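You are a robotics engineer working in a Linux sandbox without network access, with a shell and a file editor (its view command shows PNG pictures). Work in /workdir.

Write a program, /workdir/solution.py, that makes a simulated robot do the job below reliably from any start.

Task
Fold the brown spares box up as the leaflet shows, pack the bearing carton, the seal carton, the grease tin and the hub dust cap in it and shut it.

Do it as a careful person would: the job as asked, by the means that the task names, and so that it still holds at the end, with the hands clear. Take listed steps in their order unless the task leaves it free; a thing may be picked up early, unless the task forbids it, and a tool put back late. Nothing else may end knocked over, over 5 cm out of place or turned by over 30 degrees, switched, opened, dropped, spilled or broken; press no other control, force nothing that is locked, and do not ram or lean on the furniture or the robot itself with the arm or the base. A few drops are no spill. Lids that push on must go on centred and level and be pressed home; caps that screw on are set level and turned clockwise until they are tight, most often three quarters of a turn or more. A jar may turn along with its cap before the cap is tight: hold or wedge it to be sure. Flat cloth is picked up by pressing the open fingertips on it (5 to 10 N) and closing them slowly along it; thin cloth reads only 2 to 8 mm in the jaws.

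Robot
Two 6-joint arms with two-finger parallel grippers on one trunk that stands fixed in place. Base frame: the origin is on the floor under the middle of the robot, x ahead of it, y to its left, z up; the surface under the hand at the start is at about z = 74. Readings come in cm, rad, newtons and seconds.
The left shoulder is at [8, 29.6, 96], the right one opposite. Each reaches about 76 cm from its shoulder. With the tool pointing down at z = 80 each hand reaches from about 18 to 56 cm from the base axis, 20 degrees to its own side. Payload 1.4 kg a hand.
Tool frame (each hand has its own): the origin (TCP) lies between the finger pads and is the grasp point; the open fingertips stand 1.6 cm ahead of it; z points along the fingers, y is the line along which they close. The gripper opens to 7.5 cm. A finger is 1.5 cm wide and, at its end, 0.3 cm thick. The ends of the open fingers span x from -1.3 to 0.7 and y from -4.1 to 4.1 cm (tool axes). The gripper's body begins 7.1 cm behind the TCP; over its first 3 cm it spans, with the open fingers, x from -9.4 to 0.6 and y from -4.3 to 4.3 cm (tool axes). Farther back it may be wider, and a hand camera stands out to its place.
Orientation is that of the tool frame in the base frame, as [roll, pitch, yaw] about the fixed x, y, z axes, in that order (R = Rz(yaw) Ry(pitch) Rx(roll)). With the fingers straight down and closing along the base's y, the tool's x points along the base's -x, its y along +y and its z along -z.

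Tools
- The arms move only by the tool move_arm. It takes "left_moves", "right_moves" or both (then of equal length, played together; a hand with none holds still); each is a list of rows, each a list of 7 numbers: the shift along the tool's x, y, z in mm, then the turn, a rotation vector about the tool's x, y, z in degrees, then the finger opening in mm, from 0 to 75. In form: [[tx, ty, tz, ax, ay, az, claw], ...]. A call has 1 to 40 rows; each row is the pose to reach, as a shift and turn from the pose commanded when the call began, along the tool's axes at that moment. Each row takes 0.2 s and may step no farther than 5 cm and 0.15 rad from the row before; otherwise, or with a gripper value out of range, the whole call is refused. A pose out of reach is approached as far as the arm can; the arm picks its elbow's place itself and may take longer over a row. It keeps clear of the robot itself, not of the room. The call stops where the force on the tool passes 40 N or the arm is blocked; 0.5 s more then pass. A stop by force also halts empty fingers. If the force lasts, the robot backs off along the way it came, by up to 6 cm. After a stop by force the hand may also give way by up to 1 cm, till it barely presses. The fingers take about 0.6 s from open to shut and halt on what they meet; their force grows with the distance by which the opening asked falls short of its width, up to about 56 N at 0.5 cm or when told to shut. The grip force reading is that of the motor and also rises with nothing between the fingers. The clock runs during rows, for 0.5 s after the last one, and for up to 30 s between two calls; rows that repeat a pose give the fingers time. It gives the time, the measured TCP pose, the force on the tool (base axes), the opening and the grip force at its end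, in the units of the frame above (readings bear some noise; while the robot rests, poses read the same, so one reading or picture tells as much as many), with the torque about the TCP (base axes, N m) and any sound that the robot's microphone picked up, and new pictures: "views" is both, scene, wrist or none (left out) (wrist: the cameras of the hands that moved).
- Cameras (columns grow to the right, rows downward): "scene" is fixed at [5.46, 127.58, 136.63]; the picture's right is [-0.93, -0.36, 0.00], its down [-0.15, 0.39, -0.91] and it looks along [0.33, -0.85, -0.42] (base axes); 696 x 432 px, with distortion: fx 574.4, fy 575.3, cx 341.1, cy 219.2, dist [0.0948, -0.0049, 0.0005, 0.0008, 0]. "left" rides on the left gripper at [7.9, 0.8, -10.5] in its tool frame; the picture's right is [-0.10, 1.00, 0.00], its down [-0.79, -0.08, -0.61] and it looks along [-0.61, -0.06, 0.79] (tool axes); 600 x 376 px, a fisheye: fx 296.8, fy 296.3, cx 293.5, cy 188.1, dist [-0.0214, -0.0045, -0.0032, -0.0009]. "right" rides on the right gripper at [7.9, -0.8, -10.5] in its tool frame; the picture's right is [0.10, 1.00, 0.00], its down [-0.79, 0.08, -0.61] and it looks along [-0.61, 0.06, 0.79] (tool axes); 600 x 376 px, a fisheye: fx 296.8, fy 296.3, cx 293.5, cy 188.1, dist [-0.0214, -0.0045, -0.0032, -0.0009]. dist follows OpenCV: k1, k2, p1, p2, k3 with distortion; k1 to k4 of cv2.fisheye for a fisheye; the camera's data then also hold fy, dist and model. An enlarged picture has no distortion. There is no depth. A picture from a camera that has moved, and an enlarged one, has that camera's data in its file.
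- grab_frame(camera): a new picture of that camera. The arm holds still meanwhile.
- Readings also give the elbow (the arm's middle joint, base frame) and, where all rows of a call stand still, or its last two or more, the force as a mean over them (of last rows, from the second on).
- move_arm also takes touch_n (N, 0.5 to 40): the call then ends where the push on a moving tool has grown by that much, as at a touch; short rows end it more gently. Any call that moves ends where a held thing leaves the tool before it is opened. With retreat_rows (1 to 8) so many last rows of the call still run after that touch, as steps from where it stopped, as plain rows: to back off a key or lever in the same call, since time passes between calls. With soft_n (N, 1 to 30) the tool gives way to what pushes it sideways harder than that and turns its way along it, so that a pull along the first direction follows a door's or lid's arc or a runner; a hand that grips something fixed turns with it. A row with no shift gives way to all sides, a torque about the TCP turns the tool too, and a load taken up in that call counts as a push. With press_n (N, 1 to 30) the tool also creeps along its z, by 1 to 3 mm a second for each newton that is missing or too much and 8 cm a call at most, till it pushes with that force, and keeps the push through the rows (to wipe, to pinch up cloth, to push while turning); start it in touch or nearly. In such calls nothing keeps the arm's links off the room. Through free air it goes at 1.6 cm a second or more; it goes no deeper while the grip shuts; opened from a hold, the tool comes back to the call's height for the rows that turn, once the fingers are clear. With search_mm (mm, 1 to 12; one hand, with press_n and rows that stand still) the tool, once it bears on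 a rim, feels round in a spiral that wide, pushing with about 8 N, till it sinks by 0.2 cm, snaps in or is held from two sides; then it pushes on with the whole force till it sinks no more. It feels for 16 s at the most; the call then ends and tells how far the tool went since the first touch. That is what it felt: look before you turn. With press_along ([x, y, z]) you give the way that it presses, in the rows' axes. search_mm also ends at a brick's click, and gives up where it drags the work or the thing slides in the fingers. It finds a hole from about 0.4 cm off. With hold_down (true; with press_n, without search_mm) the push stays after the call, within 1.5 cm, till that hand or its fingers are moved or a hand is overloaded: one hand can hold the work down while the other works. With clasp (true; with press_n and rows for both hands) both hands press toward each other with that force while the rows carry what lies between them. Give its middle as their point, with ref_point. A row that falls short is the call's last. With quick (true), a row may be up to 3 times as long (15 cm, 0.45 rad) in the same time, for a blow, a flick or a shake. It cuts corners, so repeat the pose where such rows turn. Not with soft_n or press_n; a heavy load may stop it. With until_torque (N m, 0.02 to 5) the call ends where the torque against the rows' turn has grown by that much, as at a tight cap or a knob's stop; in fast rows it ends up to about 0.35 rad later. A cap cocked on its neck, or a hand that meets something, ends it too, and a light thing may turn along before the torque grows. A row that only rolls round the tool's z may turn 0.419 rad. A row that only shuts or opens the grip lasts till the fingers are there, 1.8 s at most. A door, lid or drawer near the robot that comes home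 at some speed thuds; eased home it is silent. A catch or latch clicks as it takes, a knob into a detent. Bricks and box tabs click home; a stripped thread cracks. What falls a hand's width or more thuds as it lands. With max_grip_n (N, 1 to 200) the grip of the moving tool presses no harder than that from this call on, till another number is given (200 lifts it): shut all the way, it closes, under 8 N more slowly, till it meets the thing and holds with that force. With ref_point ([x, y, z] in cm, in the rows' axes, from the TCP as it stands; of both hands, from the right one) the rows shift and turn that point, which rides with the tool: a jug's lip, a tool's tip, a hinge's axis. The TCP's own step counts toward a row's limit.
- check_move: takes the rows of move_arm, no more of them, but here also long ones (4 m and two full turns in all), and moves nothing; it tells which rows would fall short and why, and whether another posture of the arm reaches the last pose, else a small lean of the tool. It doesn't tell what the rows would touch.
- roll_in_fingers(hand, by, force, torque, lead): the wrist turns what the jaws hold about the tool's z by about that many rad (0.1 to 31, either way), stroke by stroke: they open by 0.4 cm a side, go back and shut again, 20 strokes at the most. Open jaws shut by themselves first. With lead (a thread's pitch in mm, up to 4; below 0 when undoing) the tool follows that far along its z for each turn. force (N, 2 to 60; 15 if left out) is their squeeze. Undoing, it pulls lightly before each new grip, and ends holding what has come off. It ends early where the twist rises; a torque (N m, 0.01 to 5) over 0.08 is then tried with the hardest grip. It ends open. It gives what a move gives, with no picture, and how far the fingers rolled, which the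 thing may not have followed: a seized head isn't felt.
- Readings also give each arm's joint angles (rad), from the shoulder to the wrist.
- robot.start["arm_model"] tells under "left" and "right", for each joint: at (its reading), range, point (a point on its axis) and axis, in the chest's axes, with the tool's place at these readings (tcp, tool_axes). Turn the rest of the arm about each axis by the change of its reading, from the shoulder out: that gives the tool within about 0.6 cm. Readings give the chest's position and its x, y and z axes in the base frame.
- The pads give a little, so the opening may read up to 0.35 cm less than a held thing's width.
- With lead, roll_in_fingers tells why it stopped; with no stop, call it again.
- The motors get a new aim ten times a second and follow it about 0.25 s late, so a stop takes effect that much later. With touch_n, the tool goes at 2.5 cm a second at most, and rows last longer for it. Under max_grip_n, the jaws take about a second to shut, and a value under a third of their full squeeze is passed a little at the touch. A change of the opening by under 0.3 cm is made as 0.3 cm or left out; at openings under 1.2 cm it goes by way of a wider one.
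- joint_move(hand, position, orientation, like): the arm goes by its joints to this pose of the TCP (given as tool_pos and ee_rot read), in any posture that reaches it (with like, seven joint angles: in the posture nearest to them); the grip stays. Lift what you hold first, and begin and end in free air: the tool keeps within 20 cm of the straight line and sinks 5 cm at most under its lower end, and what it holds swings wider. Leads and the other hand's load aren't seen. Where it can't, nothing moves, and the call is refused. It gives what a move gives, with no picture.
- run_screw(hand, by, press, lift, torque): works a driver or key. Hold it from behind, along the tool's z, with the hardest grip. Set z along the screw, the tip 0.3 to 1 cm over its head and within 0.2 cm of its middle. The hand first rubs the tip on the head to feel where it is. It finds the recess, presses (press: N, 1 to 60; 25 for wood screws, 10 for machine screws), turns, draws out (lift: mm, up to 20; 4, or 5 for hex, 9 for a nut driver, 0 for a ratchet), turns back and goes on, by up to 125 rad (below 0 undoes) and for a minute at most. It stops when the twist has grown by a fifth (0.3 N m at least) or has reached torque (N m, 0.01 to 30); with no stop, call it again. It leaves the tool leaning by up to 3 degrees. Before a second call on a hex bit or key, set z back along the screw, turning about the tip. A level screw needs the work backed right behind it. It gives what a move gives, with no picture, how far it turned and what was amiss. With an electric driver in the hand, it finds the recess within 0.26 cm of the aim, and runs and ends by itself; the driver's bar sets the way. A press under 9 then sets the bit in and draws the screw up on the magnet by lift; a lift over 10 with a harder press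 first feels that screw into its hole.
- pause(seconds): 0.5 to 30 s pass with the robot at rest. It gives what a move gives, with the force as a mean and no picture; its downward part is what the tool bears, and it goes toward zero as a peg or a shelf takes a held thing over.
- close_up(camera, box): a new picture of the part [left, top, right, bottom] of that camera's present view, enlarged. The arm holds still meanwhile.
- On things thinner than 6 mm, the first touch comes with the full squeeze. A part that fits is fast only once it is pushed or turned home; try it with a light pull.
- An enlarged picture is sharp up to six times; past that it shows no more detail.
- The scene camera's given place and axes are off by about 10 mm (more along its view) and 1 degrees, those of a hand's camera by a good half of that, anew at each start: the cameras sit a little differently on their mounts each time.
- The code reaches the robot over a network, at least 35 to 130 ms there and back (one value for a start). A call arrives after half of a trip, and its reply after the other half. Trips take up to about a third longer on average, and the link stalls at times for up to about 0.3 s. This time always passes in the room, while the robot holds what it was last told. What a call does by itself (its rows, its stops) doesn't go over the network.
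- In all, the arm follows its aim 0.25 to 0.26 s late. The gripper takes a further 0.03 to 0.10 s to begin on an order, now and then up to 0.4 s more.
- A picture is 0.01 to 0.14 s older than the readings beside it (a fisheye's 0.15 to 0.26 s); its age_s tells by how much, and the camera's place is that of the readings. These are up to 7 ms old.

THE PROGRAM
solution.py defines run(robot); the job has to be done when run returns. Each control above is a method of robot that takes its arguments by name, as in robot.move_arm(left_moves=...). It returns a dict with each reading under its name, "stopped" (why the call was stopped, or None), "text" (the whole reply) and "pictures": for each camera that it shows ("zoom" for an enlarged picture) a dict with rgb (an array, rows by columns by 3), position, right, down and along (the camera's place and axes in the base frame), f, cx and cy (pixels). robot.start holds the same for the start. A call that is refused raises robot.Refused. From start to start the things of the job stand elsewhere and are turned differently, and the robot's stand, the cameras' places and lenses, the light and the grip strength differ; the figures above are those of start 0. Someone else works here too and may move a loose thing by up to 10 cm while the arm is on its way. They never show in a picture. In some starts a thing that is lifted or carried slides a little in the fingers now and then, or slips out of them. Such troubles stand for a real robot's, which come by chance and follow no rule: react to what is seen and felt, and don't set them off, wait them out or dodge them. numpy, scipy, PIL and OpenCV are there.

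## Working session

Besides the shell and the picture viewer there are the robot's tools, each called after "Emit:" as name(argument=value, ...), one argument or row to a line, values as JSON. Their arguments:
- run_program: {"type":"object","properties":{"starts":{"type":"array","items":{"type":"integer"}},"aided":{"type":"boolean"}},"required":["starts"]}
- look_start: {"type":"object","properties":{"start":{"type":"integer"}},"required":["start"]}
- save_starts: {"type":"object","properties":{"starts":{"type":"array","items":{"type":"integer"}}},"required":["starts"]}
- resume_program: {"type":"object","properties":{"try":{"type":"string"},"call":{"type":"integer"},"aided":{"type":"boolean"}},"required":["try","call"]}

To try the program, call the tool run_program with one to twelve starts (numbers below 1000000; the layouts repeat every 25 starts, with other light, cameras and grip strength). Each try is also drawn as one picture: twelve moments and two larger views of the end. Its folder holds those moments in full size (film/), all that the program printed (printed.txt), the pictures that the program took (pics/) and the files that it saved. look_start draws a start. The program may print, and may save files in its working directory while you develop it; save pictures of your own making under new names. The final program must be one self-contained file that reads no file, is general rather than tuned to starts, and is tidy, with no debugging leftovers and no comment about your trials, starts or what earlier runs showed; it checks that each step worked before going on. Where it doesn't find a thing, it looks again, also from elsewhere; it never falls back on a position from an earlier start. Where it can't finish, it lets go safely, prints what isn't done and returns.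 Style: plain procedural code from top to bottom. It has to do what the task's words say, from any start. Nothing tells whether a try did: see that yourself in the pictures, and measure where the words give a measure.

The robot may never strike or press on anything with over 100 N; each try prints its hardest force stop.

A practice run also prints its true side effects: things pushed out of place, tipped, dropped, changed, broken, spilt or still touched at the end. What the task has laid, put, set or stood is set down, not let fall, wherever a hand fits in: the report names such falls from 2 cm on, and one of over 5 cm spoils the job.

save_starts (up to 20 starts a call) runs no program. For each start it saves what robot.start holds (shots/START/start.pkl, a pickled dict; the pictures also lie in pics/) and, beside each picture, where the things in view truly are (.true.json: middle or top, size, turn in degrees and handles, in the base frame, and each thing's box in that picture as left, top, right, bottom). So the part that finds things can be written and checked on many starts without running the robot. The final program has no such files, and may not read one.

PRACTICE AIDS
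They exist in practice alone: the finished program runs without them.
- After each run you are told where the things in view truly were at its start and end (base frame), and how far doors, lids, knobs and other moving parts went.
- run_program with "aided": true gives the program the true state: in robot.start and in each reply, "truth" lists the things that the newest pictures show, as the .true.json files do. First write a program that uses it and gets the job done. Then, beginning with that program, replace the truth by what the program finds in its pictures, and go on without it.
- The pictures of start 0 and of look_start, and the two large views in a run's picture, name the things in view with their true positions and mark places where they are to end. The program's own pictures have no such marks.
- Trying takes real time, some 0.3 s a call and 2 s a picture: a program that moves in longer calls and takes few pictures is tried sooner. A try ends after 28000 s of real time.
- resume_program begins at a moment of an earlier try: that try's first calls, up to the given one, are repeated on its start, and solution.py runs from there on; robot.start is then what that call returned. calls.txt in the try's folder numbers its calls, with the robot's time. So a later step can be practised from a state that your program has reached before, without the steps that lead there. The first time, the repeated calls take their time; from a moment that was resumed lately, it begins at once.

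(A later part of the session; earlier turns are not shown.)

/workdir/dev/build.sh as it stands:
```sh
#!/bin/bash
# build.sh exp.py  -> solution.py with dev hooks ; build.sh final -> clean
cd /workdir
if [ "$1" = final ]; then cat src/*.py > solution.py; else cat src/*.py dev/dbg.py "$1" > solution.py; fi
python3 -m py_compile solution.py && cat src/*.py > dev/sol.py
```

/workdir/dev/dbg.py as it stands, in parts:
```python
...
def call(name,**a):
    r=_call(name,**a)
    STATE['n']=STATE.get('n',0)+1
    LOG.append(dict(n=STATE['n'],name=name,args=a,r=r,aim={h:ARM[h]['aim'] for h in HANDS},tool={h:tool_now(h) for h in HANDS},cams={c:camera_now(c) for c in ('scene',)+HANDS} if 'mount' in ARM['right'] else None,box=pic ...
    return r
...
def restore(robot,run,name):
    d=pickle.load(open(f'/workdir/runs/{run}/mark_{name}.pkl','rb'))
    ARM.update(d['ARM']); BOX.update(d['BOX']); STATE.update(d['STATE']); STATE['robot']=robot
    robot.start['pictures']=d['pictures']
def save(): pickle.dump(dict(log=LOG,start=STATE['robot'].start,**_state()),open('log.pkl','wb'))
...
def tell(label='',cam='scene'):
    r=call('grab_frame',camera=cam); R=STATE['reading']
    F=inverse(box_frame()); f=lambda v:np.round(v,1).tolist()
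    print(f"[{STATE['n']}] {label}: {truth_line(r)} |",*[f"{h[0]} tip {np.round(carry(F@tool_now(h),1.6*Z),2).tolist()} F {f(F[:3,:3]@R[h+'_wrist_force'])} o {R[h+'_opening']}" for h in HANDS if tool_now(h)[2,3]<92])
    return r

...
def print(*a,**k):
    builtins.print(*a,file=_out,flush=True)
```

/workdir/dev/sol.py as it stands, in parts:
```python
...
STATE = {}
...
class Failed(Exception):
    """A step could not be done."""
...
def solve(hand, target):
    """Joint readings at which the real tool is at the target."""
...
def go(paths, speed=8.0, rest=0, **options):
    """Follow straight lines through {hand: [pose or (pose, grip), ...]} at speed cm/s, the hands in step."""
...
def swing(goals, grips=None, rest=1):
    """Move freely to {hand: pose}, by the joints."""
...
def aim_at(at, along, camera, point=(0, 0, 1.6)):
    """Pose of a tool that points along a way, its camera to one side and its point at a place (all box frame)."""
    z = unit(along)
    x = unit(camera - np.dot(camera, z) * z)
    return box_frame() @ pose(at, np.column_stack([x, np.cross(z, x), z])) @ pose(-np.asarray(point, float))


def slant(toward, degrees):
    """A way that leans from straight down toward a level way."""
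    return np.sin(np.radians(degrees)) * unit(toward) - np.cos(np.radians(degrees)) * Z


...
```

```bash
cd /workdir; cat >> dev/dbg.py <<'E'
_play=play
def play(tracks,**o):
    ok=_play(tracks,**o)
    if not ok and STATE.get('strict',True): raise Failed('cut short')
    return ok
E
cat > dev/e2.py <<'E'
def run(robot):
    restore(robot,'012_start8','cal')
    try:
        def P(z,t,o=7.5,x=6.8): return aim_at([x,-3,z],slant(X,t),-Y,(0,o/2+0.1,1.6))
        print(solve('left',P(0,-3)),solve('left',P(0,30,6.5)))
        swing({'left':P(5,-3)},{'left':75}); go({'left':[P(1.3,-3)]}); go({'left':[P(-0.8,-3)]},speed=2,rest=1)
        tell('down')
        go({'left':[(P(-0.8,-3,7.2),60)]},speed=2,rest=3,max_grip_n=5); tell('squeeze')
        for t,o in ((2,7.2),(8,7.1),(14,7.0),(20,6.8),(20,5),(10,3)):
            go({'left':[(P(-0.8,t,o),o*10-10)]},speed=2,rest=1); tell(f'{t}')
        go({'left':[(P(-0.8,10,7.5),75)]},speed=4,rest=1); tell('open')
        call('pause',seconds=10); tell('later')
    finally: save()
E
dev/build.sh dev/e2.py
```

```text
(no output)
```

Emit:
resume_program(
  try="012_start8",
  call=45,
  aided=true,
)

```text
start 8: the program ran to its end; ended at 134 s after 22 calls; force stops 0; side effects: kit box is still touched; picture: runs/013_start8/film.png
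truly, at the start (base frame, cm): brown spares box middle [44.7, 5.0, 74.1], turned 176.0 degrees; bearing carton middle [57.9, 33.8, 75.0], turned -130.0 degrees; brown spares box inside top [44.7, 4.8, 74.3], turned 176.0 degrees; seal carton middle [35.3, 32.0, 74.9], turned -110.0 degrees; grease tin middle [41.4, -41.4, 75.1], turned 3.0 degrees; hub dust cap middle [50.4, -45.9, 75.1], turned -155.0 degrees; brown spares box right back ear middle [32.5, -5.9, 74.1], turned to 0.0 degrees (shut 90.0, open 0.0); brown spares box right lid wing middle [32.7, -17.7, 74.1], turned to 0.0 degrees (shut 90.0, open 0.0); brown spares box back wall middle [43.8, -6.8, 74.1], turned to -0.0 degrees (shut 90.0, open 0.0); brown spares box lid middle [43.0, -18.1, 74.1], turned to 0.0 degrees (shut 90.0, open 0.0); brown spares box right side middle [33.4, 5.8, 74.1], turned to 0.0 degrees (shut 90.0, open 0.0); brown spares box lid flap middle [42.2, -28.9, 74.1], turned to 0.0 degrees (shut 90.0, open 0.0); brown spares box left lid wing middle [53.2, -19.2, 74.1], turned to 0.0 degrees (shut 90.0, open 0.0); brown spares box left back ear middle [55.1, -7.6, 74.1], turned to 0.0 degrees (shut 90.0, open 0.0); brown spares box right front ear middle [34.3, 17.5, 74.1], turned to -0.0 degrees (shut 90.0, open 0.0); brown spares box left side middle [56.0, 4.1, 74.1], turned to 0.0 degrees (shut 90.0, open 0.0)
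truly, at the end (base frame, cm): brown spares box middle [45.3, 5.0, 74.1], turned 175.0 degrees; bearing carton middle [57.9, 33.8, 75.0], turned -130.0 degrees; brown spares box inside top [45.3, 4.9, 74.3], turned 175.0 degrees; seal carton middle [35.3, 32.0, 74.9], turned -110.0 degrees; grease tin middle [41.4, -41.4, 75.1], turned 3.0 degrees; hub dust cap middle [50.4, -45.9, 75.1], turned -155.0 degrees; brown spares box right side middle [34.0, 5.9, 74.2], turned to 0.6 degrees (shut 90.0, open 0.0); brown spares box right front ear middle [35.0, 17.7, 74.2], turned to 0.0 degrees (shut 90.0, open 0.0); brown spares box front wall middle [46.2, 16.8, 74.2], turned to 0.1 degrees (shut 90.0, open 0.0); brown spares box right back ear middle [33.1, -5.8, 74.2], turned to 0.0 degrees (shut 90.0, open 0.0); brown spares box wall top middle [46.5, 19.8, 74.2], turned to -0.0 degrees (shut 90.0, open 0.0); brown spares box back wall middle [44.4, -6.8, 74.1], turned to 0.0 degrees (shut 90.0, open 0.0); brown spares box inner wall middle [46.7, 22.7, 74.2], turned to -0.0 degrees (shut 90.0, open 0.0); brown spares box left side middle [56.6, 4.1, 74.2], turned to -0.0 degrees (shut 90.0, open 0.0); brown spares box left front ear middle [57.5, 15.9, 74.2], turned to 0.0 degrees (shut 90.0, open 0.0); brown spares box right lid wing middle [33.2, -17.5, 74.2], turned to 0.1 degrees (shut 90.0, open 0.0)
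truly, parts that move: brown spares box right back ear turns from 90 (shut) to 0 (open) degrees: 0 at the start, 0 to 0 on the way, 0 at the end; brown spares box right lid wing turns from 90 (shut) to 0 (open) degrees: 0 at the start, 0 to 0.1 on the way, 0.1 at the end; brown spares box back wall turns from 90 (shut) to 0 (open) degrees: -0 at the start, -0 to -0 on the way, 0 at the end; brown spares box lid turns from 90 (shut) to 0 (open) degrees: 0 at the start, 0 to 0 on the way, 0 at the end; brown spares box right side turns from 90 (shut) to 0 (open) degrees: 0 at the start, 0 to 4.8 on the way, 0.6 at the end; brown spares box lid flap turns from 90 (shut) to 0 (open) degrees: 0 at the start, 0 to 0 on the way, 0 at the end; brown spares box left lid wing turns from 90 (shut) to 0 (open) degrees: 0 at the start, 0 to 0 on the way, 0 at the end; brown spares box left back ear turns from 90 (shut) to 0 (open) degrees: 0 at the start, 0 to 0 on the way, 0 at the end
```

```bash
cd /workdir; dev/o
```

```text
/workdir/runs/013_start8
[ 0.75764489  0.6887808   1.86023878  0.58085167  1.60584617 -0.9331036 ] [ 0.61106883  1.16603346  0.98173476  1.48989829  1.32043761 -1.14717062]
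[49] down: box [44.7, 5.0, 74.1] yaw 176.0 tilt 0 | l tip [10.7, -3.0, 0.17] F [2.3, -1.9, 10.0] o 7.5
[51] squeeze: box [44.6, 5.0, 74.1] yaw 176.0 tilt 0 | l tip [10.82, -2.96, 0.12] F [3.9, -3.1, 8.7] o 6.14
[53] 2: box [44.7, 5.0, 74.1] yaw 176.0 tilt 0 R=5 | l tip [10.8, -2.95, 0.39] F [7.0, -2.2, 6.4] o 6.14
[55] 8: box [44.7, 5.0, 74.1] yaw 176.0 tilt 0 R=1 | l tip [10.74, -2.93, 0.76] F [6.7, -2.6, 6.1] o 6.07
[57] 14: box [44.7, 5.0, 74.1] yaw 176.0 tilt 0 R=1 | l tip [10.71, -2.99, 1.13] F [6.6, -3.4, 5.9] o 6.07
[59] 20: box [44.6, 5.0, 74.1] yaw 176.0 tilt 0 R=1 | l tip [10.49, -3.0, 1.46] F [8.3, -3.8, 4.2] o 5.64
[61] 20: box [44.6, 5.0, 74.1] yaw 176.0 tilt 0 R=1 | l tip [10.06, -2.96, 1.21] F [8.5, -3.1, 5.1] o 4.05
[63] 10: box [44.5, 5.1, 74.1] yaw 176.0 tilt 0 R=1 | l tip [9.51, -2.82, 0.58] F [-5.3, 3.5, 3.4] o 2.11
[65] open: box [45.3, 5.0, 74.1] yaw 175.0 tilt 0 R=1 | l tip [10.92, -3.06, 1.05] F [-5.1, 2.6, 4.0] o 7.48
[67] later: box [45.3, 5.0, 74.1] yaw 175.0 tilt 0 R=1 | l tip [10.94, -3.03, 1.04] F [-3.6, 1.2, 3.9] o 7.48
```

```bash
cd /workdir; ls; ls dev src; wc -l src/* dev/*.py
```

```text
__pycache__
dev
pics
runs
shots
solution.py
src
start0
dev:
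__pycache__
base.py
build.sh
calib0.py
calib1.py
cam.py
dbg.py
e1.py
e2.py
kin.py
o
sol.py

src:
a_arm.py
b_see.py
c_act.py
  275 src/a_arm.py
  284 src/b_see.py
   18 src/c_act.py
  114 dev/base.py
   61 dev/calib0.py
   39 dev/calib1.py
   33 dev/cam.py
   43 dev/dbg.py
   29 dev/e1.py
   13 dev/e2.py
   15 dev/kin.py
  577 dev/sol.py
 1501 total
```

```bash
cd /workdir; cat src/a_arm.py
```

```text
"""Fold the brown spares box as its leaflet shows, pack the four parts and shut it.

Lengths are in cm. The box frame has its origin on the table under the middle of the floor panel,
x toward the right side wall and y toward the lid.
"""
import cv2
import numpy as np
from scipy.ndimage import gaussian_filter, map_coordinates
from scipy.optimize import least_squares
from scipy.spatial.transform import Rotation

TABLE = 74.0
HANDS = ("left", "right")
SIDE = {"left": 1, "right": -1}
OTHER = {"left": "right", "right": "left"}
STATE = {}
ARM = {}


class Failed(Exception):
    """A step could not be done."""


# ---------------------------------------------------------------- geometry

def turn(vector):
    return cv2.Rodrigues(np.asarray(vector, float))[0]


def turn_vector(matrix):
    return Rotation.from_matrix(matrix).as_rotvec()


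def about(axis, degrees):
    return turn(unit(axis) * np.radians(degrees))


def unit(vector):
    return np.asarray(vector, float) / np.linalg.norm(vector)


def pose(position, rotation=np.eye(3)):
    matrix = np.eye(4)
    matrix[:3, :3], matrix[:3, 3] = rotation, position
    return matrix


def nudge(six):
    return pose(six[:3], turn(six[3:]))


def inverse(matrix):
    return pose(-matrix[:3, :3].T @ matrix[:3, 3], matrix[:3, :3].T)


def carry(matrix, points):
    return np.asarray(points, float) @ matrix[:3, :3].T + matrix[:3, 3]


def blend(a, b, share):
    return pose(a[:3, 3] + share * (b[:3, 3] - a[:3, 3]),
                a[:3, :3] @ turn(share * turn_vector(a[:3, :3].T @ b[:3, :3])))


def gap(a, b):
    """Distance and angle (rad) between two poses."""
    return np.linalg.norm(a[:3, 3] - b[:3, 3]), np.linalg.norm(turn_vector(a[:3, :3].T @ b[:3, :3]))


def on_table(x, y, yaw):
    return pose([x, y, TABLE], about(Z, yaw))


def wrap(degrees):
    return (degrees + 180) % 360 - 180


X, Y, Z = np.eye(3)
DOWN = np.diag([-1.0, 1.0, -1.0])

# ---------------------------------------------------------------- arm model

JOINT_RANGE = np.array([[-2.58, 3.01], [-1.53, 2.05], [0.45, 3.05], [-1.535, 1.535], [0.04, 3.1], [-2.059, 2.059]])
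# Expected size of each error of an arm: foot (6), joint zeros (6), hand on the wrist (6), play (6), sag (6).
ERROR_SIZE = np.r_[[0.5] * 3, [0.012] * 3, [0.012] * 6, [1.2] * 3, [0.06] * 3, [0.002] * 6,
                   0.0, 0.002, 0.002, 0.012, 0.012, 0.0] + 1e-6


def chain(hand, q):
    """Tool pose and joint axes (point, direction) of the ideal arm."""
    s = SIDE[hand]
    joints = [((6, 30 * s, 92), -s * Z, 0), ((8, 30 * s, 96), Y, 0), ((8, 30 * s, 122.4), Y, np.pi / 2),
              ((32.5, 30 * s, 128.4), Y, np.pi / 2), ((32.5, 30 * s, 121), s * X, np.pi / 2),
              ((32.5, 30 * s, 117.5), s * Z, 0)]
    link, axes = np.eye(4), []
    for (point, axis, zero), angle in zip(joints, q):
        axes.append((carry(link, point), link[:3, :3] @ axis))
        rotation = turn(axis * (angle - zero))
        link = link @ pose(point - rotation @ point, rotation)
    return link @ pose([28.1, 30 * s, 104.37], DOWN), axes


def joint_angles(hand, tool):
    """Joint angles of the ideal arm for a tool pose; the elbow is stretched where it is too far."""
    s = SIDE[hand]
    wrist = carry(tool, [-4.4, 0, -16.63]) - [6, 30 * s, 96]
    swing = np.arctan2(wrist[1], wrist[0])
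    back = turn(-swing * Z)
    wrist, x, z = back @ wrist, back @ tool[:3, 0], back @ tool[:3, 2]
    link = unit([z[0], 0, z[2]])
    reach = wrist - 7.4 * link - 2 * X
    upper, fore = 26.4, np.hypot(24.5, 6)
    bend = np.arccos(np.clip((reach[0] ** 2 + reach[2] ** 2 - upper ** 2 - fore ** 2) / (2 * upper * fore), -1, 1))
    q2 = np.arctan2(reach[0], reach[2]) - np.arctan2(fore * np.sin(bend), upper + fore * np.cos(bend))
    q3 = bend + np.arctan2(6, 24.5)
    q4 = np.arctan2(link[0], link[2]) % (2 * np.pi) - q2 - q3
    x0 = np.array([link[2], 0, -link[0]])
    return np.array([-s * swing, q2, q3, q4, np.pi / 2 + s * np.arcsin(z[1]),
                     -s * np.arctan2(x @ np.cross(z, x0), x @ x0)])


def slack(q):
    """How far the joints are from their ends (rad)."""
    return min(np.min(q - JOINT_RANGE[:, 0]), np.min(JOINT_RANGE[:, 1] - q))


def gravity_load(tool, axes):
    wrist = carry(tool, [-4.4, 0, -16.63])
    masses = [((axes[1][0] + axes[2][0]) / 2, 1.4, 2), ((axes[2][0] + axes[3][0]) / 2, 1.0, 3),
              ((axes[3][0] + wrist) / 2, 0.45, 4), (wrist + 5 * tool[:3, 2], 1.0, 6)]
    return np.array([sum(0.0981 * mass * ((at[0] - point[0]) * axis[1] - (at[1] - point[1]) * axis[0])
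                         for at, mass, link in masses if link > j) for j, (point, axis) in enumerate(axes)])


def true_tool(hand, q, lean, errors=None):
    """Where the tool really is at joint readings q, the joints having last moved the way of lean."""
    e = ARM[hand]["errors"] if errors is None else errors
    foot, wrist = pose([6, 30 * SIDE[hand], 92]), pose([-4.4, 0, -12])
    bent = q + e[6:12] + (e[18:24] - 0.002) * lean + e[24:30] * gravity_load(*chain(hand, q))
    return foot @ nudge(e[:6]) @ inverse(foot) @ chain(hand, bent)[0] @ wrist @ nudge(e[12:18]) @ inverse(wrist)


def solve(hand, target):
    """Joint readings at which the real tool is at the target."""
    ideal = target @ ARM[hand]["warp"]
    for _ in range(3):
        q = joint_angles(hand, ideal)
        ARM[hand]["warp"] = inverse(true_tool(hand, q, 0)) @ chain(hand, q)[0]
        ideal = target @ ARM[hand]["warp"]
    return joint_angles(hand, ideal)


def read_tool(hand):
    reading = STATE["reading"]
    return pose(reading[hand + "_tool_pos"], Rotation.from_euler("xyz", reading[hand + "_ee_rot"]).as_matrix())


def read_joints(hand):
    return joint_angles(hand, read_tool(hand))


def read_lean(hand):
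    return np.tanh((joint_angles(hand, ARM[hand]["command"]) - read_joints(hand)) / 0.006)


def tool_now(hand):
    return true_tool(hand, read_joints(hand), read_lean(hand))


def opening(hand):
    return STATE["reading"][hand + "_opening"]


# ---------------------------------------------------------------- motion

def call(name, **arguments):
    reply = getattr(STATE["robot"], name)(**arguments)
    if "time_s" in reply:
        STATE["reading"] = reply
    return reply


def start_arms(robot):
    STATE.update(robot=robot, reading=robot.start)
    for hand in HANDS:
        ARM[hand] = dict(errors=np.zeros(30), warp=np.eye(4), command=read_tool(hand), aim=read_tool(hand),
                         q=read_joints(hand), lean=np.zeros(6), trim=np.zeros(6), grip=10 * min(opening(hand), 7.5),
                         friction=np.array([0.005, 0.016, 0.012, 0.011, 0.009, 0.009]), lost=False)


def play(tracks, **options):
    """Run joint tracks {hand: [(q, grip), ...]}, one row per entry, leading each joint by its friction."""
    length = max(len(track) for track in tracks.values())
    rows = {}
    for hand, track in tracks.items():
        arm, rows[hand] = ARM[hand], []
        for q, grip in track + track[-1:] * (length - len(track)):
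            arm["lean"] = np.clip(arm["lean"] + (q - arm["q"]) / 0.002, -1, 1)
            arm["q"], arm["grip"] = q, grip
            led = q + arm["trim"] + (arm["friction"] + 0.002 - arm["errors"][18:24]) * arm["lean"]
            rows[hand].append((chain(hand, np.clip(led, *JOINT_RANGE.T))[0], grip))
    steps, at = {hand: [] for hand in rows}, {hand: ARM[hand]["command"] for hand in rows}
    for i in range(length):
        parts = int(max(max(np.divide(gap(at[hand], rows[hand][i][0]), (4.8, 0.145))) for hand in rows)) + 1
        for hand in rows:
            goal, grip = rows[hand][i]
            steps[hand] += [(blend(at[hand], goal, (k + 1) / parts), grip) for k in range(parts)]
            at[hand] = goal
    for first in range(0, len(steps[hand]), 40):
        moves = {}
        for hand in steps:
            shifts = [(inverse(ARM[hand]["command"]) @ goal, grip) for goal, grip in steps[hand][first:first + 40]]
            moves[hand + "_moves"] = [[*map(float, 10 * shift[:3, 3]), *map(float, np.degrees(turn_vector(shift[:3, :3]))),
                                       float(grip)] for shift, grip in shifts]
        reply = call("move_arm", views="none", **moves, **options)
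        for hand in steps:
            ARM[hand]["command"] = steps[hand][first:first + 40][-1][0]
        if reply["stopped"] or "out of reach" in reply["text"]:
            print("a move was cut short:", reply["stopped"] or [line for line in reply["text"].split("\n") if "out of reach" in line])
            for hand in steps:
                ARM[hand].update(command=read_tool(hand), aim=tool_now(hand), q=read_joints(hand), lost=True)
            return False
    return True


def go(paths, speed=8.0, rest=0, **options):
    """Follow straight lines through {hand: [pose or (pose, grip), ...]} at speed cm/s, the hands in step."""
    paths = {hand: [p if isinstance(p, tuple) else (p, None) for p in path] for hand, path in paths.items()}
    tracks = {hand: [] for hand in paths}
    grips = {hand: ARM[hand]["grip"] for hand in paths}
    for i in range(max(map(len, paths.values()))):
        goals = {hand: path[min(i, len(path) - 1)] for hand, path in paths.items()}
        goals = {hand: (goal, grips[hand] if grip is None else grip) for hand, (goal, grip) in goals.items()}
        lengths = [max(*np.multiply(gap(ARM[hand]["aim"], goal), (1, 14)), abs(grip - grips[hand]) / 20)
                   for hand, (goal, grip) in goals.items()]
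        count = max(1, int(np.ceil(max(lengths) / (0.2 * speed) - 1e-6)))
        for hand, (goal, grip) in goals.items():
            for share in np.arange(1, count + 1) / count:
                q = solve(hand, blend(ARM[hand]["aim"], goal, share))
                if slack(q) < -0.03:
                    print(f"the {hand} hand is at the end of its reach", np.round(q, 2))
                tracks[hand].append((q, grips[hand] + share * (grip - grips[hand])))
            ARM[hand]["aim"], grips[hand] = goal, grip
    return play({hand: track + track[-1:] * rest for hand, track in tracks.items()}, **options)


def swing(goals, grips=None, rest=1):
    """Move freely to {hand: pose}, by the joints."""
    ends = {hand: solve(hand, goal) for hand, goal in goals.items()}
    count = 2 + int(max(max(np.abs(ends[hand] - ARM[hand]["q"]).max() / 0.12, gap(ARM[hand]["aim"], goal)[0] / 3.5)
                        for hand, goal in goals.items()))
    shares = [*np.arange(1, count) / count, 1 - 0.4 / count, 1 - 0.1 / count] + [1] * (1 + rest)
    tracks = {}
    for hand, goal in goals.items():
        begin, grip = ARM[hand]["q"], (grips or {}).get(hand, ARM[hand]["grip"])
        tracks[hand] = [(begin + share * (ends[hand] - begin), grip) for share in shares]
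        ARM[hand]["aim"] = goal
    return play(tracks)


def settle(*hands, within=0.1):
    """Correct what is left between the aim and the readings, in free air."""
    for _ in range(4):
        tracks = {}
        for hand in hands:
            arm = ARM[hand]
            if np.linalg.norm(carry(tool_now(hand), 1.6 * Z) - carry(arm["aim"], 1.6 * Z)) > within:
                wanted = solve(hand, arm["aim"])
                miss = wanted - (read_joints(hand) + (arm["errors"][18:24] - 0.002) * read_lean(hand))
                arm["q"] = wanted - np.where(np.abs(miss) > 0.0012, miss, 0)
                arm["trim"] = np.clip(arm["trim"] + 0.5 * miss, -0.012, 0.012)
                tracks[hand] = [(wanted, arm["grip"])] * 2
        if not tracks:
            break
        play(tracks)
```

```bash
cd /workdir; cat src/b_see.py src/c_act.py
```

```text
# ---------------------------------------------------------------- cameras

def camera_pose(picture):
    u, _, v = np.linalg.svd(np.array([picture["right"], picture["down"], picture["along"]], float).T)
    return pose(picture["position"], u @ v)


def project(picture, camera, points):
    local = (np.asarray(points, float) - camera[:3, 3]) @ camera[:3, :3]
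    k = picture.get("dist")
    if picture.get("model") == "fisheye":
        radius = np.hypot(local[..., 0], local[..., 1]) + 1e-9
        angle = np.arctan2(radius, local[..., 2])
        a = np.minimum(angle, 1.1) ** 2
        x, y = (local[..., i] * angle * (1 + a * (k[0] + a * (k[1] + a * (k[2] + a * k[3])))) / radius for i in (0, 1))
    else:
        x, y = (local[..., i] / np.maximum(local[..., 2], 1e-3) for i in (0, 1))
        if k is not None and len(k):
            a = np.minimum(x * x + y * y, 2)
            gain = 1 + a * (k[0] + a * (k[1] + a * k[4]))
            x, y = x * gain + 2 * k[2] * x * y + k[3] * (a + 2 * x * x), y * gain + k[2] * (a + 2 * y * y) + 2 * k[3] * x * y
    return np.stack([picture["f"] * x + picture["cx"], picture.get("fy", picture["f"]) * y + picture["cy"]], -1)


def camera_now(name):
    return STATE["scene"] if name == "scene" else tool_now(name) @ ARM[name]["mount"]


def snap(name):
    """A new picture, with the camera's best known pose."""
    picture = call("grab_frame", camera=name)["pictures"][name]
    return dict(picture, name=name, camera=camera_now(name))


def enlarge(name, points):
    """An enlarged picture of the part of a camera's view that holds the points."""
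    whole = STATE["robot"].start["pictures"][name]
    height, width = whole["rgb"].shape[:2]
    pixels = project(whole, camera_now(name), points)
    low = np.clip(pixels.min(0), 0, [width - 40, height - 40])
    high = np.clip(pixels.max(0), low + 40, [width, height])
    picture = call("close_up", camera=name, box=[*map(int, low), *map(int, high)])["pictures"]["zoom"]
    return dict(picture, name=name, camera=camera_now(name))


def top_view(picture, xs, ys, z):
    """The picture as laid on the level plane at height z, indexed by x and y; black where it doesn't reach."""
    grid = np.stack([*np.meshgrid(xs, ys, indexing="ij"), np.full((len(xs), len(ys)), z)], -1)
    pixels = project(picture, picture["camera"], grid).astype(np.float32)
    return cv2.remap(picture["rgb"], pixels[..., 0], pixels[..., 1], cv2.INTER_LINEAR)


def card_and_table(rgb):
    r, g, b = np.moveaxis(rgb.astype(np.float32), -1, 0)
    card = (r > 1.18 * b) & (g > 1.06 * b) & (r > 1.04 * g) & (r < 1.6 * g) & (r > 50)
    return card, (b > 1.12 * r) & (b > 40)


# ---------------------------------------------------------------- the flat blank and the calibration of the arms

HALF_OUTLINE = np.array([
    (0, -20.24), (3.0, -20.24), (3.2, -20.54), (6.33, -20.54), (6.53, -20.24), (8.09, -20.24), (8.36, -15.13),
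    (8.8, -14.6), (9, -14.8), (12.77, -14.8), (13.77, -12.83), (13.77, -8.82), (13.95, -8.82), (13.95, 8.82),
    (13.77, 8.82), (13.77, 12.83), (12.77, 14.8), (9, 14.8), (9, 15.34), (10, 15.93), (10.9, 16.97), (12.7, 20.13),
    (12.7, 29.43), (8.25, 31.02), (8.24, 31.75), (7.77, 31.75), (6.57, 36.3), (0, 36.3)])
OUTLINE = np.vstack([HALF_OUTLINE, HALF_OUTLINE[::-1] * [-1, 1]])


def outline_samples():
    points, normals = [], []
    for a, b in zip(OUTLINE, OUTLINE[1:]):
        for distance in np.arange(0.4, np.linalg.norm(b - a) - 0.3, 0.5):
            along = unit(b - a)
            x, y = a + distance * along
            if not (8.9 < abs(x) < 10.5 and 14 < y < 17):
                points.append([x, y, 0.3])
                normals.append([along[1], -along[0], 0])
    return np.array(points), np.array(normals)


def outline_edges(picture, camera, reach):
    """Where the card meets the table, within reach pixels of the outline; camera is in the box frame."""
    warmth = gaussian_filter(picture["rgb"][..., 0].astype(np.float32) - picture["rgb"][..., 2], 0.7)
    points, normals = outline_samples()
    points[np.sum((camera[:3, 3] - points) * normals, 1) > 0, 2] = 0.17
    pixels = project(picture, camera, points)
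    along = project(picture, camera, points + 0.05 * np.cross(Z, normals)) - pixels
    across = along[:, ::-1] * [1, -1] / (np.linalg.norm(along, axis=1)[:, None] + 1e-9)
    across *= np.sign(np.sum((project(picture, camera, points + 0.05 * normals) - pixels) * across, 1))[:, None]
    offsets = np.arange(-reach - 3, reach + 3.01, 0.5)
    scan = pixels[:, None] + across[:, None] * offsets[:, None]
    value = map_coordinates(warmth, [scan[..., 1], scan[..., 0]], order=1, cval=np.nan)
    drop = np.nan_to_num(np.where((value[:, :-12] > 15) & (value[:, 12:] < -10), value[:, 4:-8] - value[:, 8:-4], 0))
    best = np.clip(drop.argmax(1), 1, drop.shape[1] - 2)
    before, peak, after = (drop[np.arange(len(best)), best + i] for i in (-1, 0, 1))
    found = (peak > 18) & (peak >= before) & (peak >= after)
    offset = offsets[best + 6] + 0.25 * (before - after) / np.minimum(before - 2 * peak + after, -1e-6)
    return points[found], (pixels + across * offset[:, None])[found], across[found]


def fit_camera(picture, guess, reaches=(40, 30, 20, 10, 5, 3, 2)):
    """The camera's pose in the box frame from the flat blank's outline, its covariance and the edges that fit."""
    six = np.zeros(6)
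    for reach in reaches:
        points, pixels, across = outline_edges(picture, guess @ nudge(six), reach)

        def misses(six):
            return np.r_[np.sum((project(picture, guess @ nudge(six), points) - pixels) * across, 1),
                         0.2 * six[:3], 4 * six[3:]]

        fit = least_squares(misses, six, loss="cauchy", f_scale=max(reach / 5, 0.5))
        six = fit.x
    return guess @ nudge(six), 0.6 * np.linalg.inv(fit.jac.T @ fit.jac), int(np.sum(np.abs(fit.fun[:-6]) < 0.8))


def search_blank(picture):
    """The camera's pose in the box frame, with no guess of where the blank lies, and the edges that fit."""
    xs, ys = np.arange(-15, 110, 0.8), np.arange(-85, 85, 0.8)
    card, table = card_and_table(top_view(picture, xs, ys, TABLE + 0.3))
    seen = card.astype(np.float32) - table
    hits = []
    for yaw in range(0, 360, 4):
        shape = np.zeros((91, 91), np.uint8)
        corners = (OUTLINE - [0, 8]) @ about(Z, yaw)[:2, :2].T / 0.8 + 45
        cv2.fillPoly(shape, [np.round(corners[:, ::-1]).astype(np.int32)], 1)
        score = cv2.matchTemplate(seen, 2 * shape.astype(np.float32) - cv2.dilate(shape, np.ones((9, 9))), cv2.TM_CCORR)
        i, j = np.unravel_index(score.argmax(), score.shape)
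        hits.append((score.max(), yaw, on_table(xs[i + 45], ys[j + 45], yaw) @ pose(-8 * Y)))
    best = max(hits, key=lambda hit: hit[0])
    turned = max((hit for hit in hits if abs(wrap(hit[1] - best[1])) > 150), key=lambda hit: hit[0])
    fits = [fit_camera(picture, inverse(hit[2]) @ picture["camera"]) for hit in (best, turned)]
    return max(fits, key=lambda fit: fit[2])


def find_fingertips(hand):
    """Correct the camera's place on the hand by where the open fingertips show against the card."""
    mount, half = ARM[hand]["mount"], opening(hand) / 2 + 0.156
    tips = np.array([[0.55, -half, 1.43], [0.55, half, 1.43]])
    picture = enlarge(hand, carry(tool_now(hand), [tip + [dx, dy, 0] for tip in tips for dx in (-3, 3) for dy in (-2, 2)]))
    red = gaussian_filter(picture["rgb"][..., 0].astype(np.float32), 1.0)
    scale, seen = picture["f"] / 14, []
    card = card_and_table(cv2.blur(picture["rgb"], (5, 5)))[0]
    _, labels = cv2.connectedComponents(cv2.morphologyEx((~card).astype(np.uint8), cv2.MORPH_OPEN, np.ones((7, 7))))
    for column, row in project(picture, mount, tips):
        left, top = max(int(column - 2.2 * scale), 0), max(int(row - 2.2 * scale), 0)
        part = labels[top:int(row + 2.2 * scale), left:int(column + 2.2 * scale)]
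        rows, columns = np.nonzero(part == np.bincount(part[-1], minlength=2)[1:].argmax() + 1)
        if len(rows) < 200 or rows.min() < 0.4 * scale:
            return False
        left, top = left + int(columns[rows.argmin()] - 0.4 * scale), top + int(rows.min() - 0.3 * scale)
        part = red[top:top + int(0.9 * scale), max(left, 0):left + int(0.9 * scale)]
        dark, bright = np.percentile(part, 5), np.median(part[:int(0.2 * scale)])
        rows, columns = np.nonzero(part < (dark + bright) / 2)
        if bright < 1.4 * dark or left < 0 or rows.min() < 2:
            return False
        end = rows < rows.min() + 0.2 * scale
        seen.append([left + columns[end].mean(), top + rows[end].mean()])
    fit = least_squares(lambda six: np.r_[(project(picture, mount @ nudge(six), tips) - seen).ravel() / 0.5,
                                          six[:3] / 0.8, six[3:] / 0.008], np.zeros(6))
    if fit.cost < 15:
        ARM[hand]["mount"] = mount @ nudge(fit.x)
        for view in STATE["views"]:
            view["age"] = 0
        adjust()
    return fit.cost < 15


def adjust():
    """Fit the errors of both arms and the blank's places to all views of the flat blank."""
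    views, places = STATE["views"], STATE["places"]
    size = np.r_[ERROR_SIZE, ERROR_SIZE, np.tile([30.0, 30.0, 60.0], len(places))]
    values = np.r_[ARM["left"]["errors"], ARM["right"]["errors"], np.ravel(places)]
    mean = np.r_[np.zeros(60), np.ravel(places)]

    def miss(view, values):
        hand, first = view["hand"], 30 * HANDS.index(view["hand"])
        camera = true_tool(hand, view["q"], view["lean"], values[first:first + 30]) @ ARM[hand]["mount"]
        off = inverse(on_table(*values[60:].reshape(-1, 3)[view["place"]]) @ view["camera"]) @ camera
        return view["weight"] @ np.r_[off[:3, 3], turn_vector(off[:3, :3])]

    for _ in range(3):
        normal, pull = np.diag(size ** -2), (mean - values) / size ** 2
        for view in views:
            first, now = 30 * HANDS.index(view["hand"]), miss(view, values)
            if "slope" not in view or view["age"] < 6:
                view["slope"] = np.zeros((6, 33))
                view["free"] = np.r_[first:first + 30, 60 + 3 * view["place"] + np.arange(3)]
                for k, index in enumerate(view["free"]):
                    view["slope"][:, k] = (miss(view, values + 1e-5 * (np.arange(len(values)) == index)) - now) / 1e-5
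            view["age"] += 1
            view["miss"] = np.linalg.norm(now)
            trust = 1 / (1 + (view["miss"] / 5) ** 2) if view["age"] > 2 else 1
            normal[np.ix_(view["free"], view["free"])] += trust * view["slope"].T @ view["slope"]
            pull[view["free"]] -= trust * view["slope"].T @ now
        values = values + np.linalg.solve(normal, pull)
    ARM["left"]["errors"], ARM["right"]["errors"] = values[:30], values[30:60]
    places[:] = values[60:].reshape(-1, 3).tolist()
    BOX["place"] = np.array(places[-1])
    for hand in HANDS:
        ARM[hand]["aim"] = true_tool(hand, ARM[hand]["q"], 0)


def sight_blank(hand):
    """Add a view of the flat blank to the calibration. A blank that has moved gets a new place."""
    picture, places = snap(hand), STATE["places"]
    known = sum(view["hand"] == hand for view in STATE["views"])
    camera, spread, edges = fit_camera(picture, inverse(box_frame()) @ picture["camera"]) if places else (None, None, 0)
    if edges < 110:
        camera, spread, edges = max((camera, spread, edges), search_blank(picture), key=lambda fit: fit[2])
    if edges < 70:
        return False
    frame = picture["camera"] @ inverse(camera)
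    if not places or STATE["blank moved"] or (known >= 3 and gap(frame, box_frame())[0] > 2.0):
        places.append([frame[0, 3], frame[1, 3], np.degrees(np.arctan2(frame[1, 0], frame[0, 0]))])
        STATE["blank moved"] = False
    spread = spread + np.diag(np.r_[[0.05] * 3, [0.0015] * 3] ** 2)
    STATE["views"].append(dict(hand=hand, q=read_joints(hand), lean=read_lean(hand), camera=camera, age=0,
                               place=len(places) - 1, weight=np.linalg.cholesky(np.linalg.inv(spread)).T))
    adjust()
    return True


BOX = {}


def box_frame():
    return on_table(*BOX["place"])


def hand_pose(hand, tip, lean_out=0.0, lean_side=0.0, roll=0.0):
    """Fingertips at a point, turned in degrees from pointing down with the camera toward the shoulder."""
    swing = np.degrees(np.arctan2(tip[1] - 30 * SIDE[hand], tip[0] - 6))
    return pose(tip, about(Z, swing) @ about(Y, -lean_out) @ about(X, lean_side) @ about(Z, roll) @ DOWN) @ pose(-1.6 * Z)


def rest_pose(hand):
    return hand_pose(hand, [30, 36 * SIDE[hand], 98])


def learn_friction(hand):
    arm = ARM[hand]
    lag = (joint_angles(hand, arm["command"]) - read_joints(hand)) * arm["lean"]
    arm["lags"].append(np.where(np.abs(arm["lean"]) == 1, lag, arm["friction"]))
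    arm["friction"] = np.clip(0.92 * np.median(arm["lags"], 0), 0.002, 0.04)


def calibrate():
    """Look at the flat blank from several postures of each arm, and at the fingertips."""
    STATE.update({"views": [], "places": [], "blank moved": False})
    STATE["scene"] = camera_pose(STATE["robot"].start["pictures"]["scene"])
    for hand in HANDS:
        ARM[hand]["mount"] = inverse(read_tool(hand)) @ camera_pose(STATE["robot"].start["pictures"][hand])
        ARM[hand]["lags"] = [ARM[hand]["friction"]]
    swing({hand: rest_pose(hand) for hand in HANDS}, dict(left=75, right=75))
    postures = [((32, 10, 99), 0, 0, 35), ((36, 2, 90), 10, 0, 0), ((42, 12, 88), 15, 20, 75),
                ((40, -4, 87), 25, -20, -60), ((30, 4, 86), 0, -25, 20), ((44, 4, 88), 35, 25, -20),
                ((40, 14, 86), 5, -15, -70), ((36, -6, 88), 20, 10, 85)]
    for hand in HANDS:
        s = SIDE[hand]
        for (x, y, z), lean_out, lean_side, roll in postures:
            swing({hand: hand_pose(hand, [x, y * s, z], lean_out, lean_side * s, roll * s)}, rest=2)
            learn_friction(hand)
            sight_blank(hand)
        if sum(view["hand"] == hand for view in STATE["views"]) < 5:
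            raise Failed("the flat box was not found")
        for y in (1, 23, 4, 20):
            spot = carry(box_frame(), y * Y)
            away = spot - [6, 30 * s, TABLE]
            lean_out = np.clip(3 * (np.linalg.norm(away) - 42), 0, 45)
            tip = spot + 5 * (np.cos(np.radians(lean_out + 30)) * Z - np.sin(np.radians(lean_out + 30)) * unit(away))
            goal = hand_pose(hand, tip + 1.5 * Z, lean_out)
            if slack(solve(hand, goal)) > 0.03:
                swing({hand: raised(goal, 4)})
                go({hand: [goal]}, rest=2)
                found = find_fingertips(hand)
                sight_blank(hand)
                go({hand: [raised(goal, 5)]})
                if found:
                    break
        else:
            raise Failed(f"the {hand} fingertips were not seen")
        swing({hand: rest_pose(hand)})


# ---------------------------------------------------------------- hand poses in the box frame

def aim_at(at, along, camera, point=(0, 0, 1.6)):
    """Pose of a tool that points along a way, its camera to one side and its point at a place (all box frame)."""
    z = unit(along)
    x = unit(camera - np.dot(camera, z) * z)
    return box_frame() @ pose(at, np.column_stack([x, np.cross(z, x), z])) @ pose(-np.asarray(point, float))


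def slant(toward, degrees):
    """A way that leans from straight down toward a level way."""
    return np.sin(np.radians(degrees)) * unit(toward) - np.cos(np.radians(degrees)) * Z


def raised(tool, height):
    return pose(height * Z) @ tool
```

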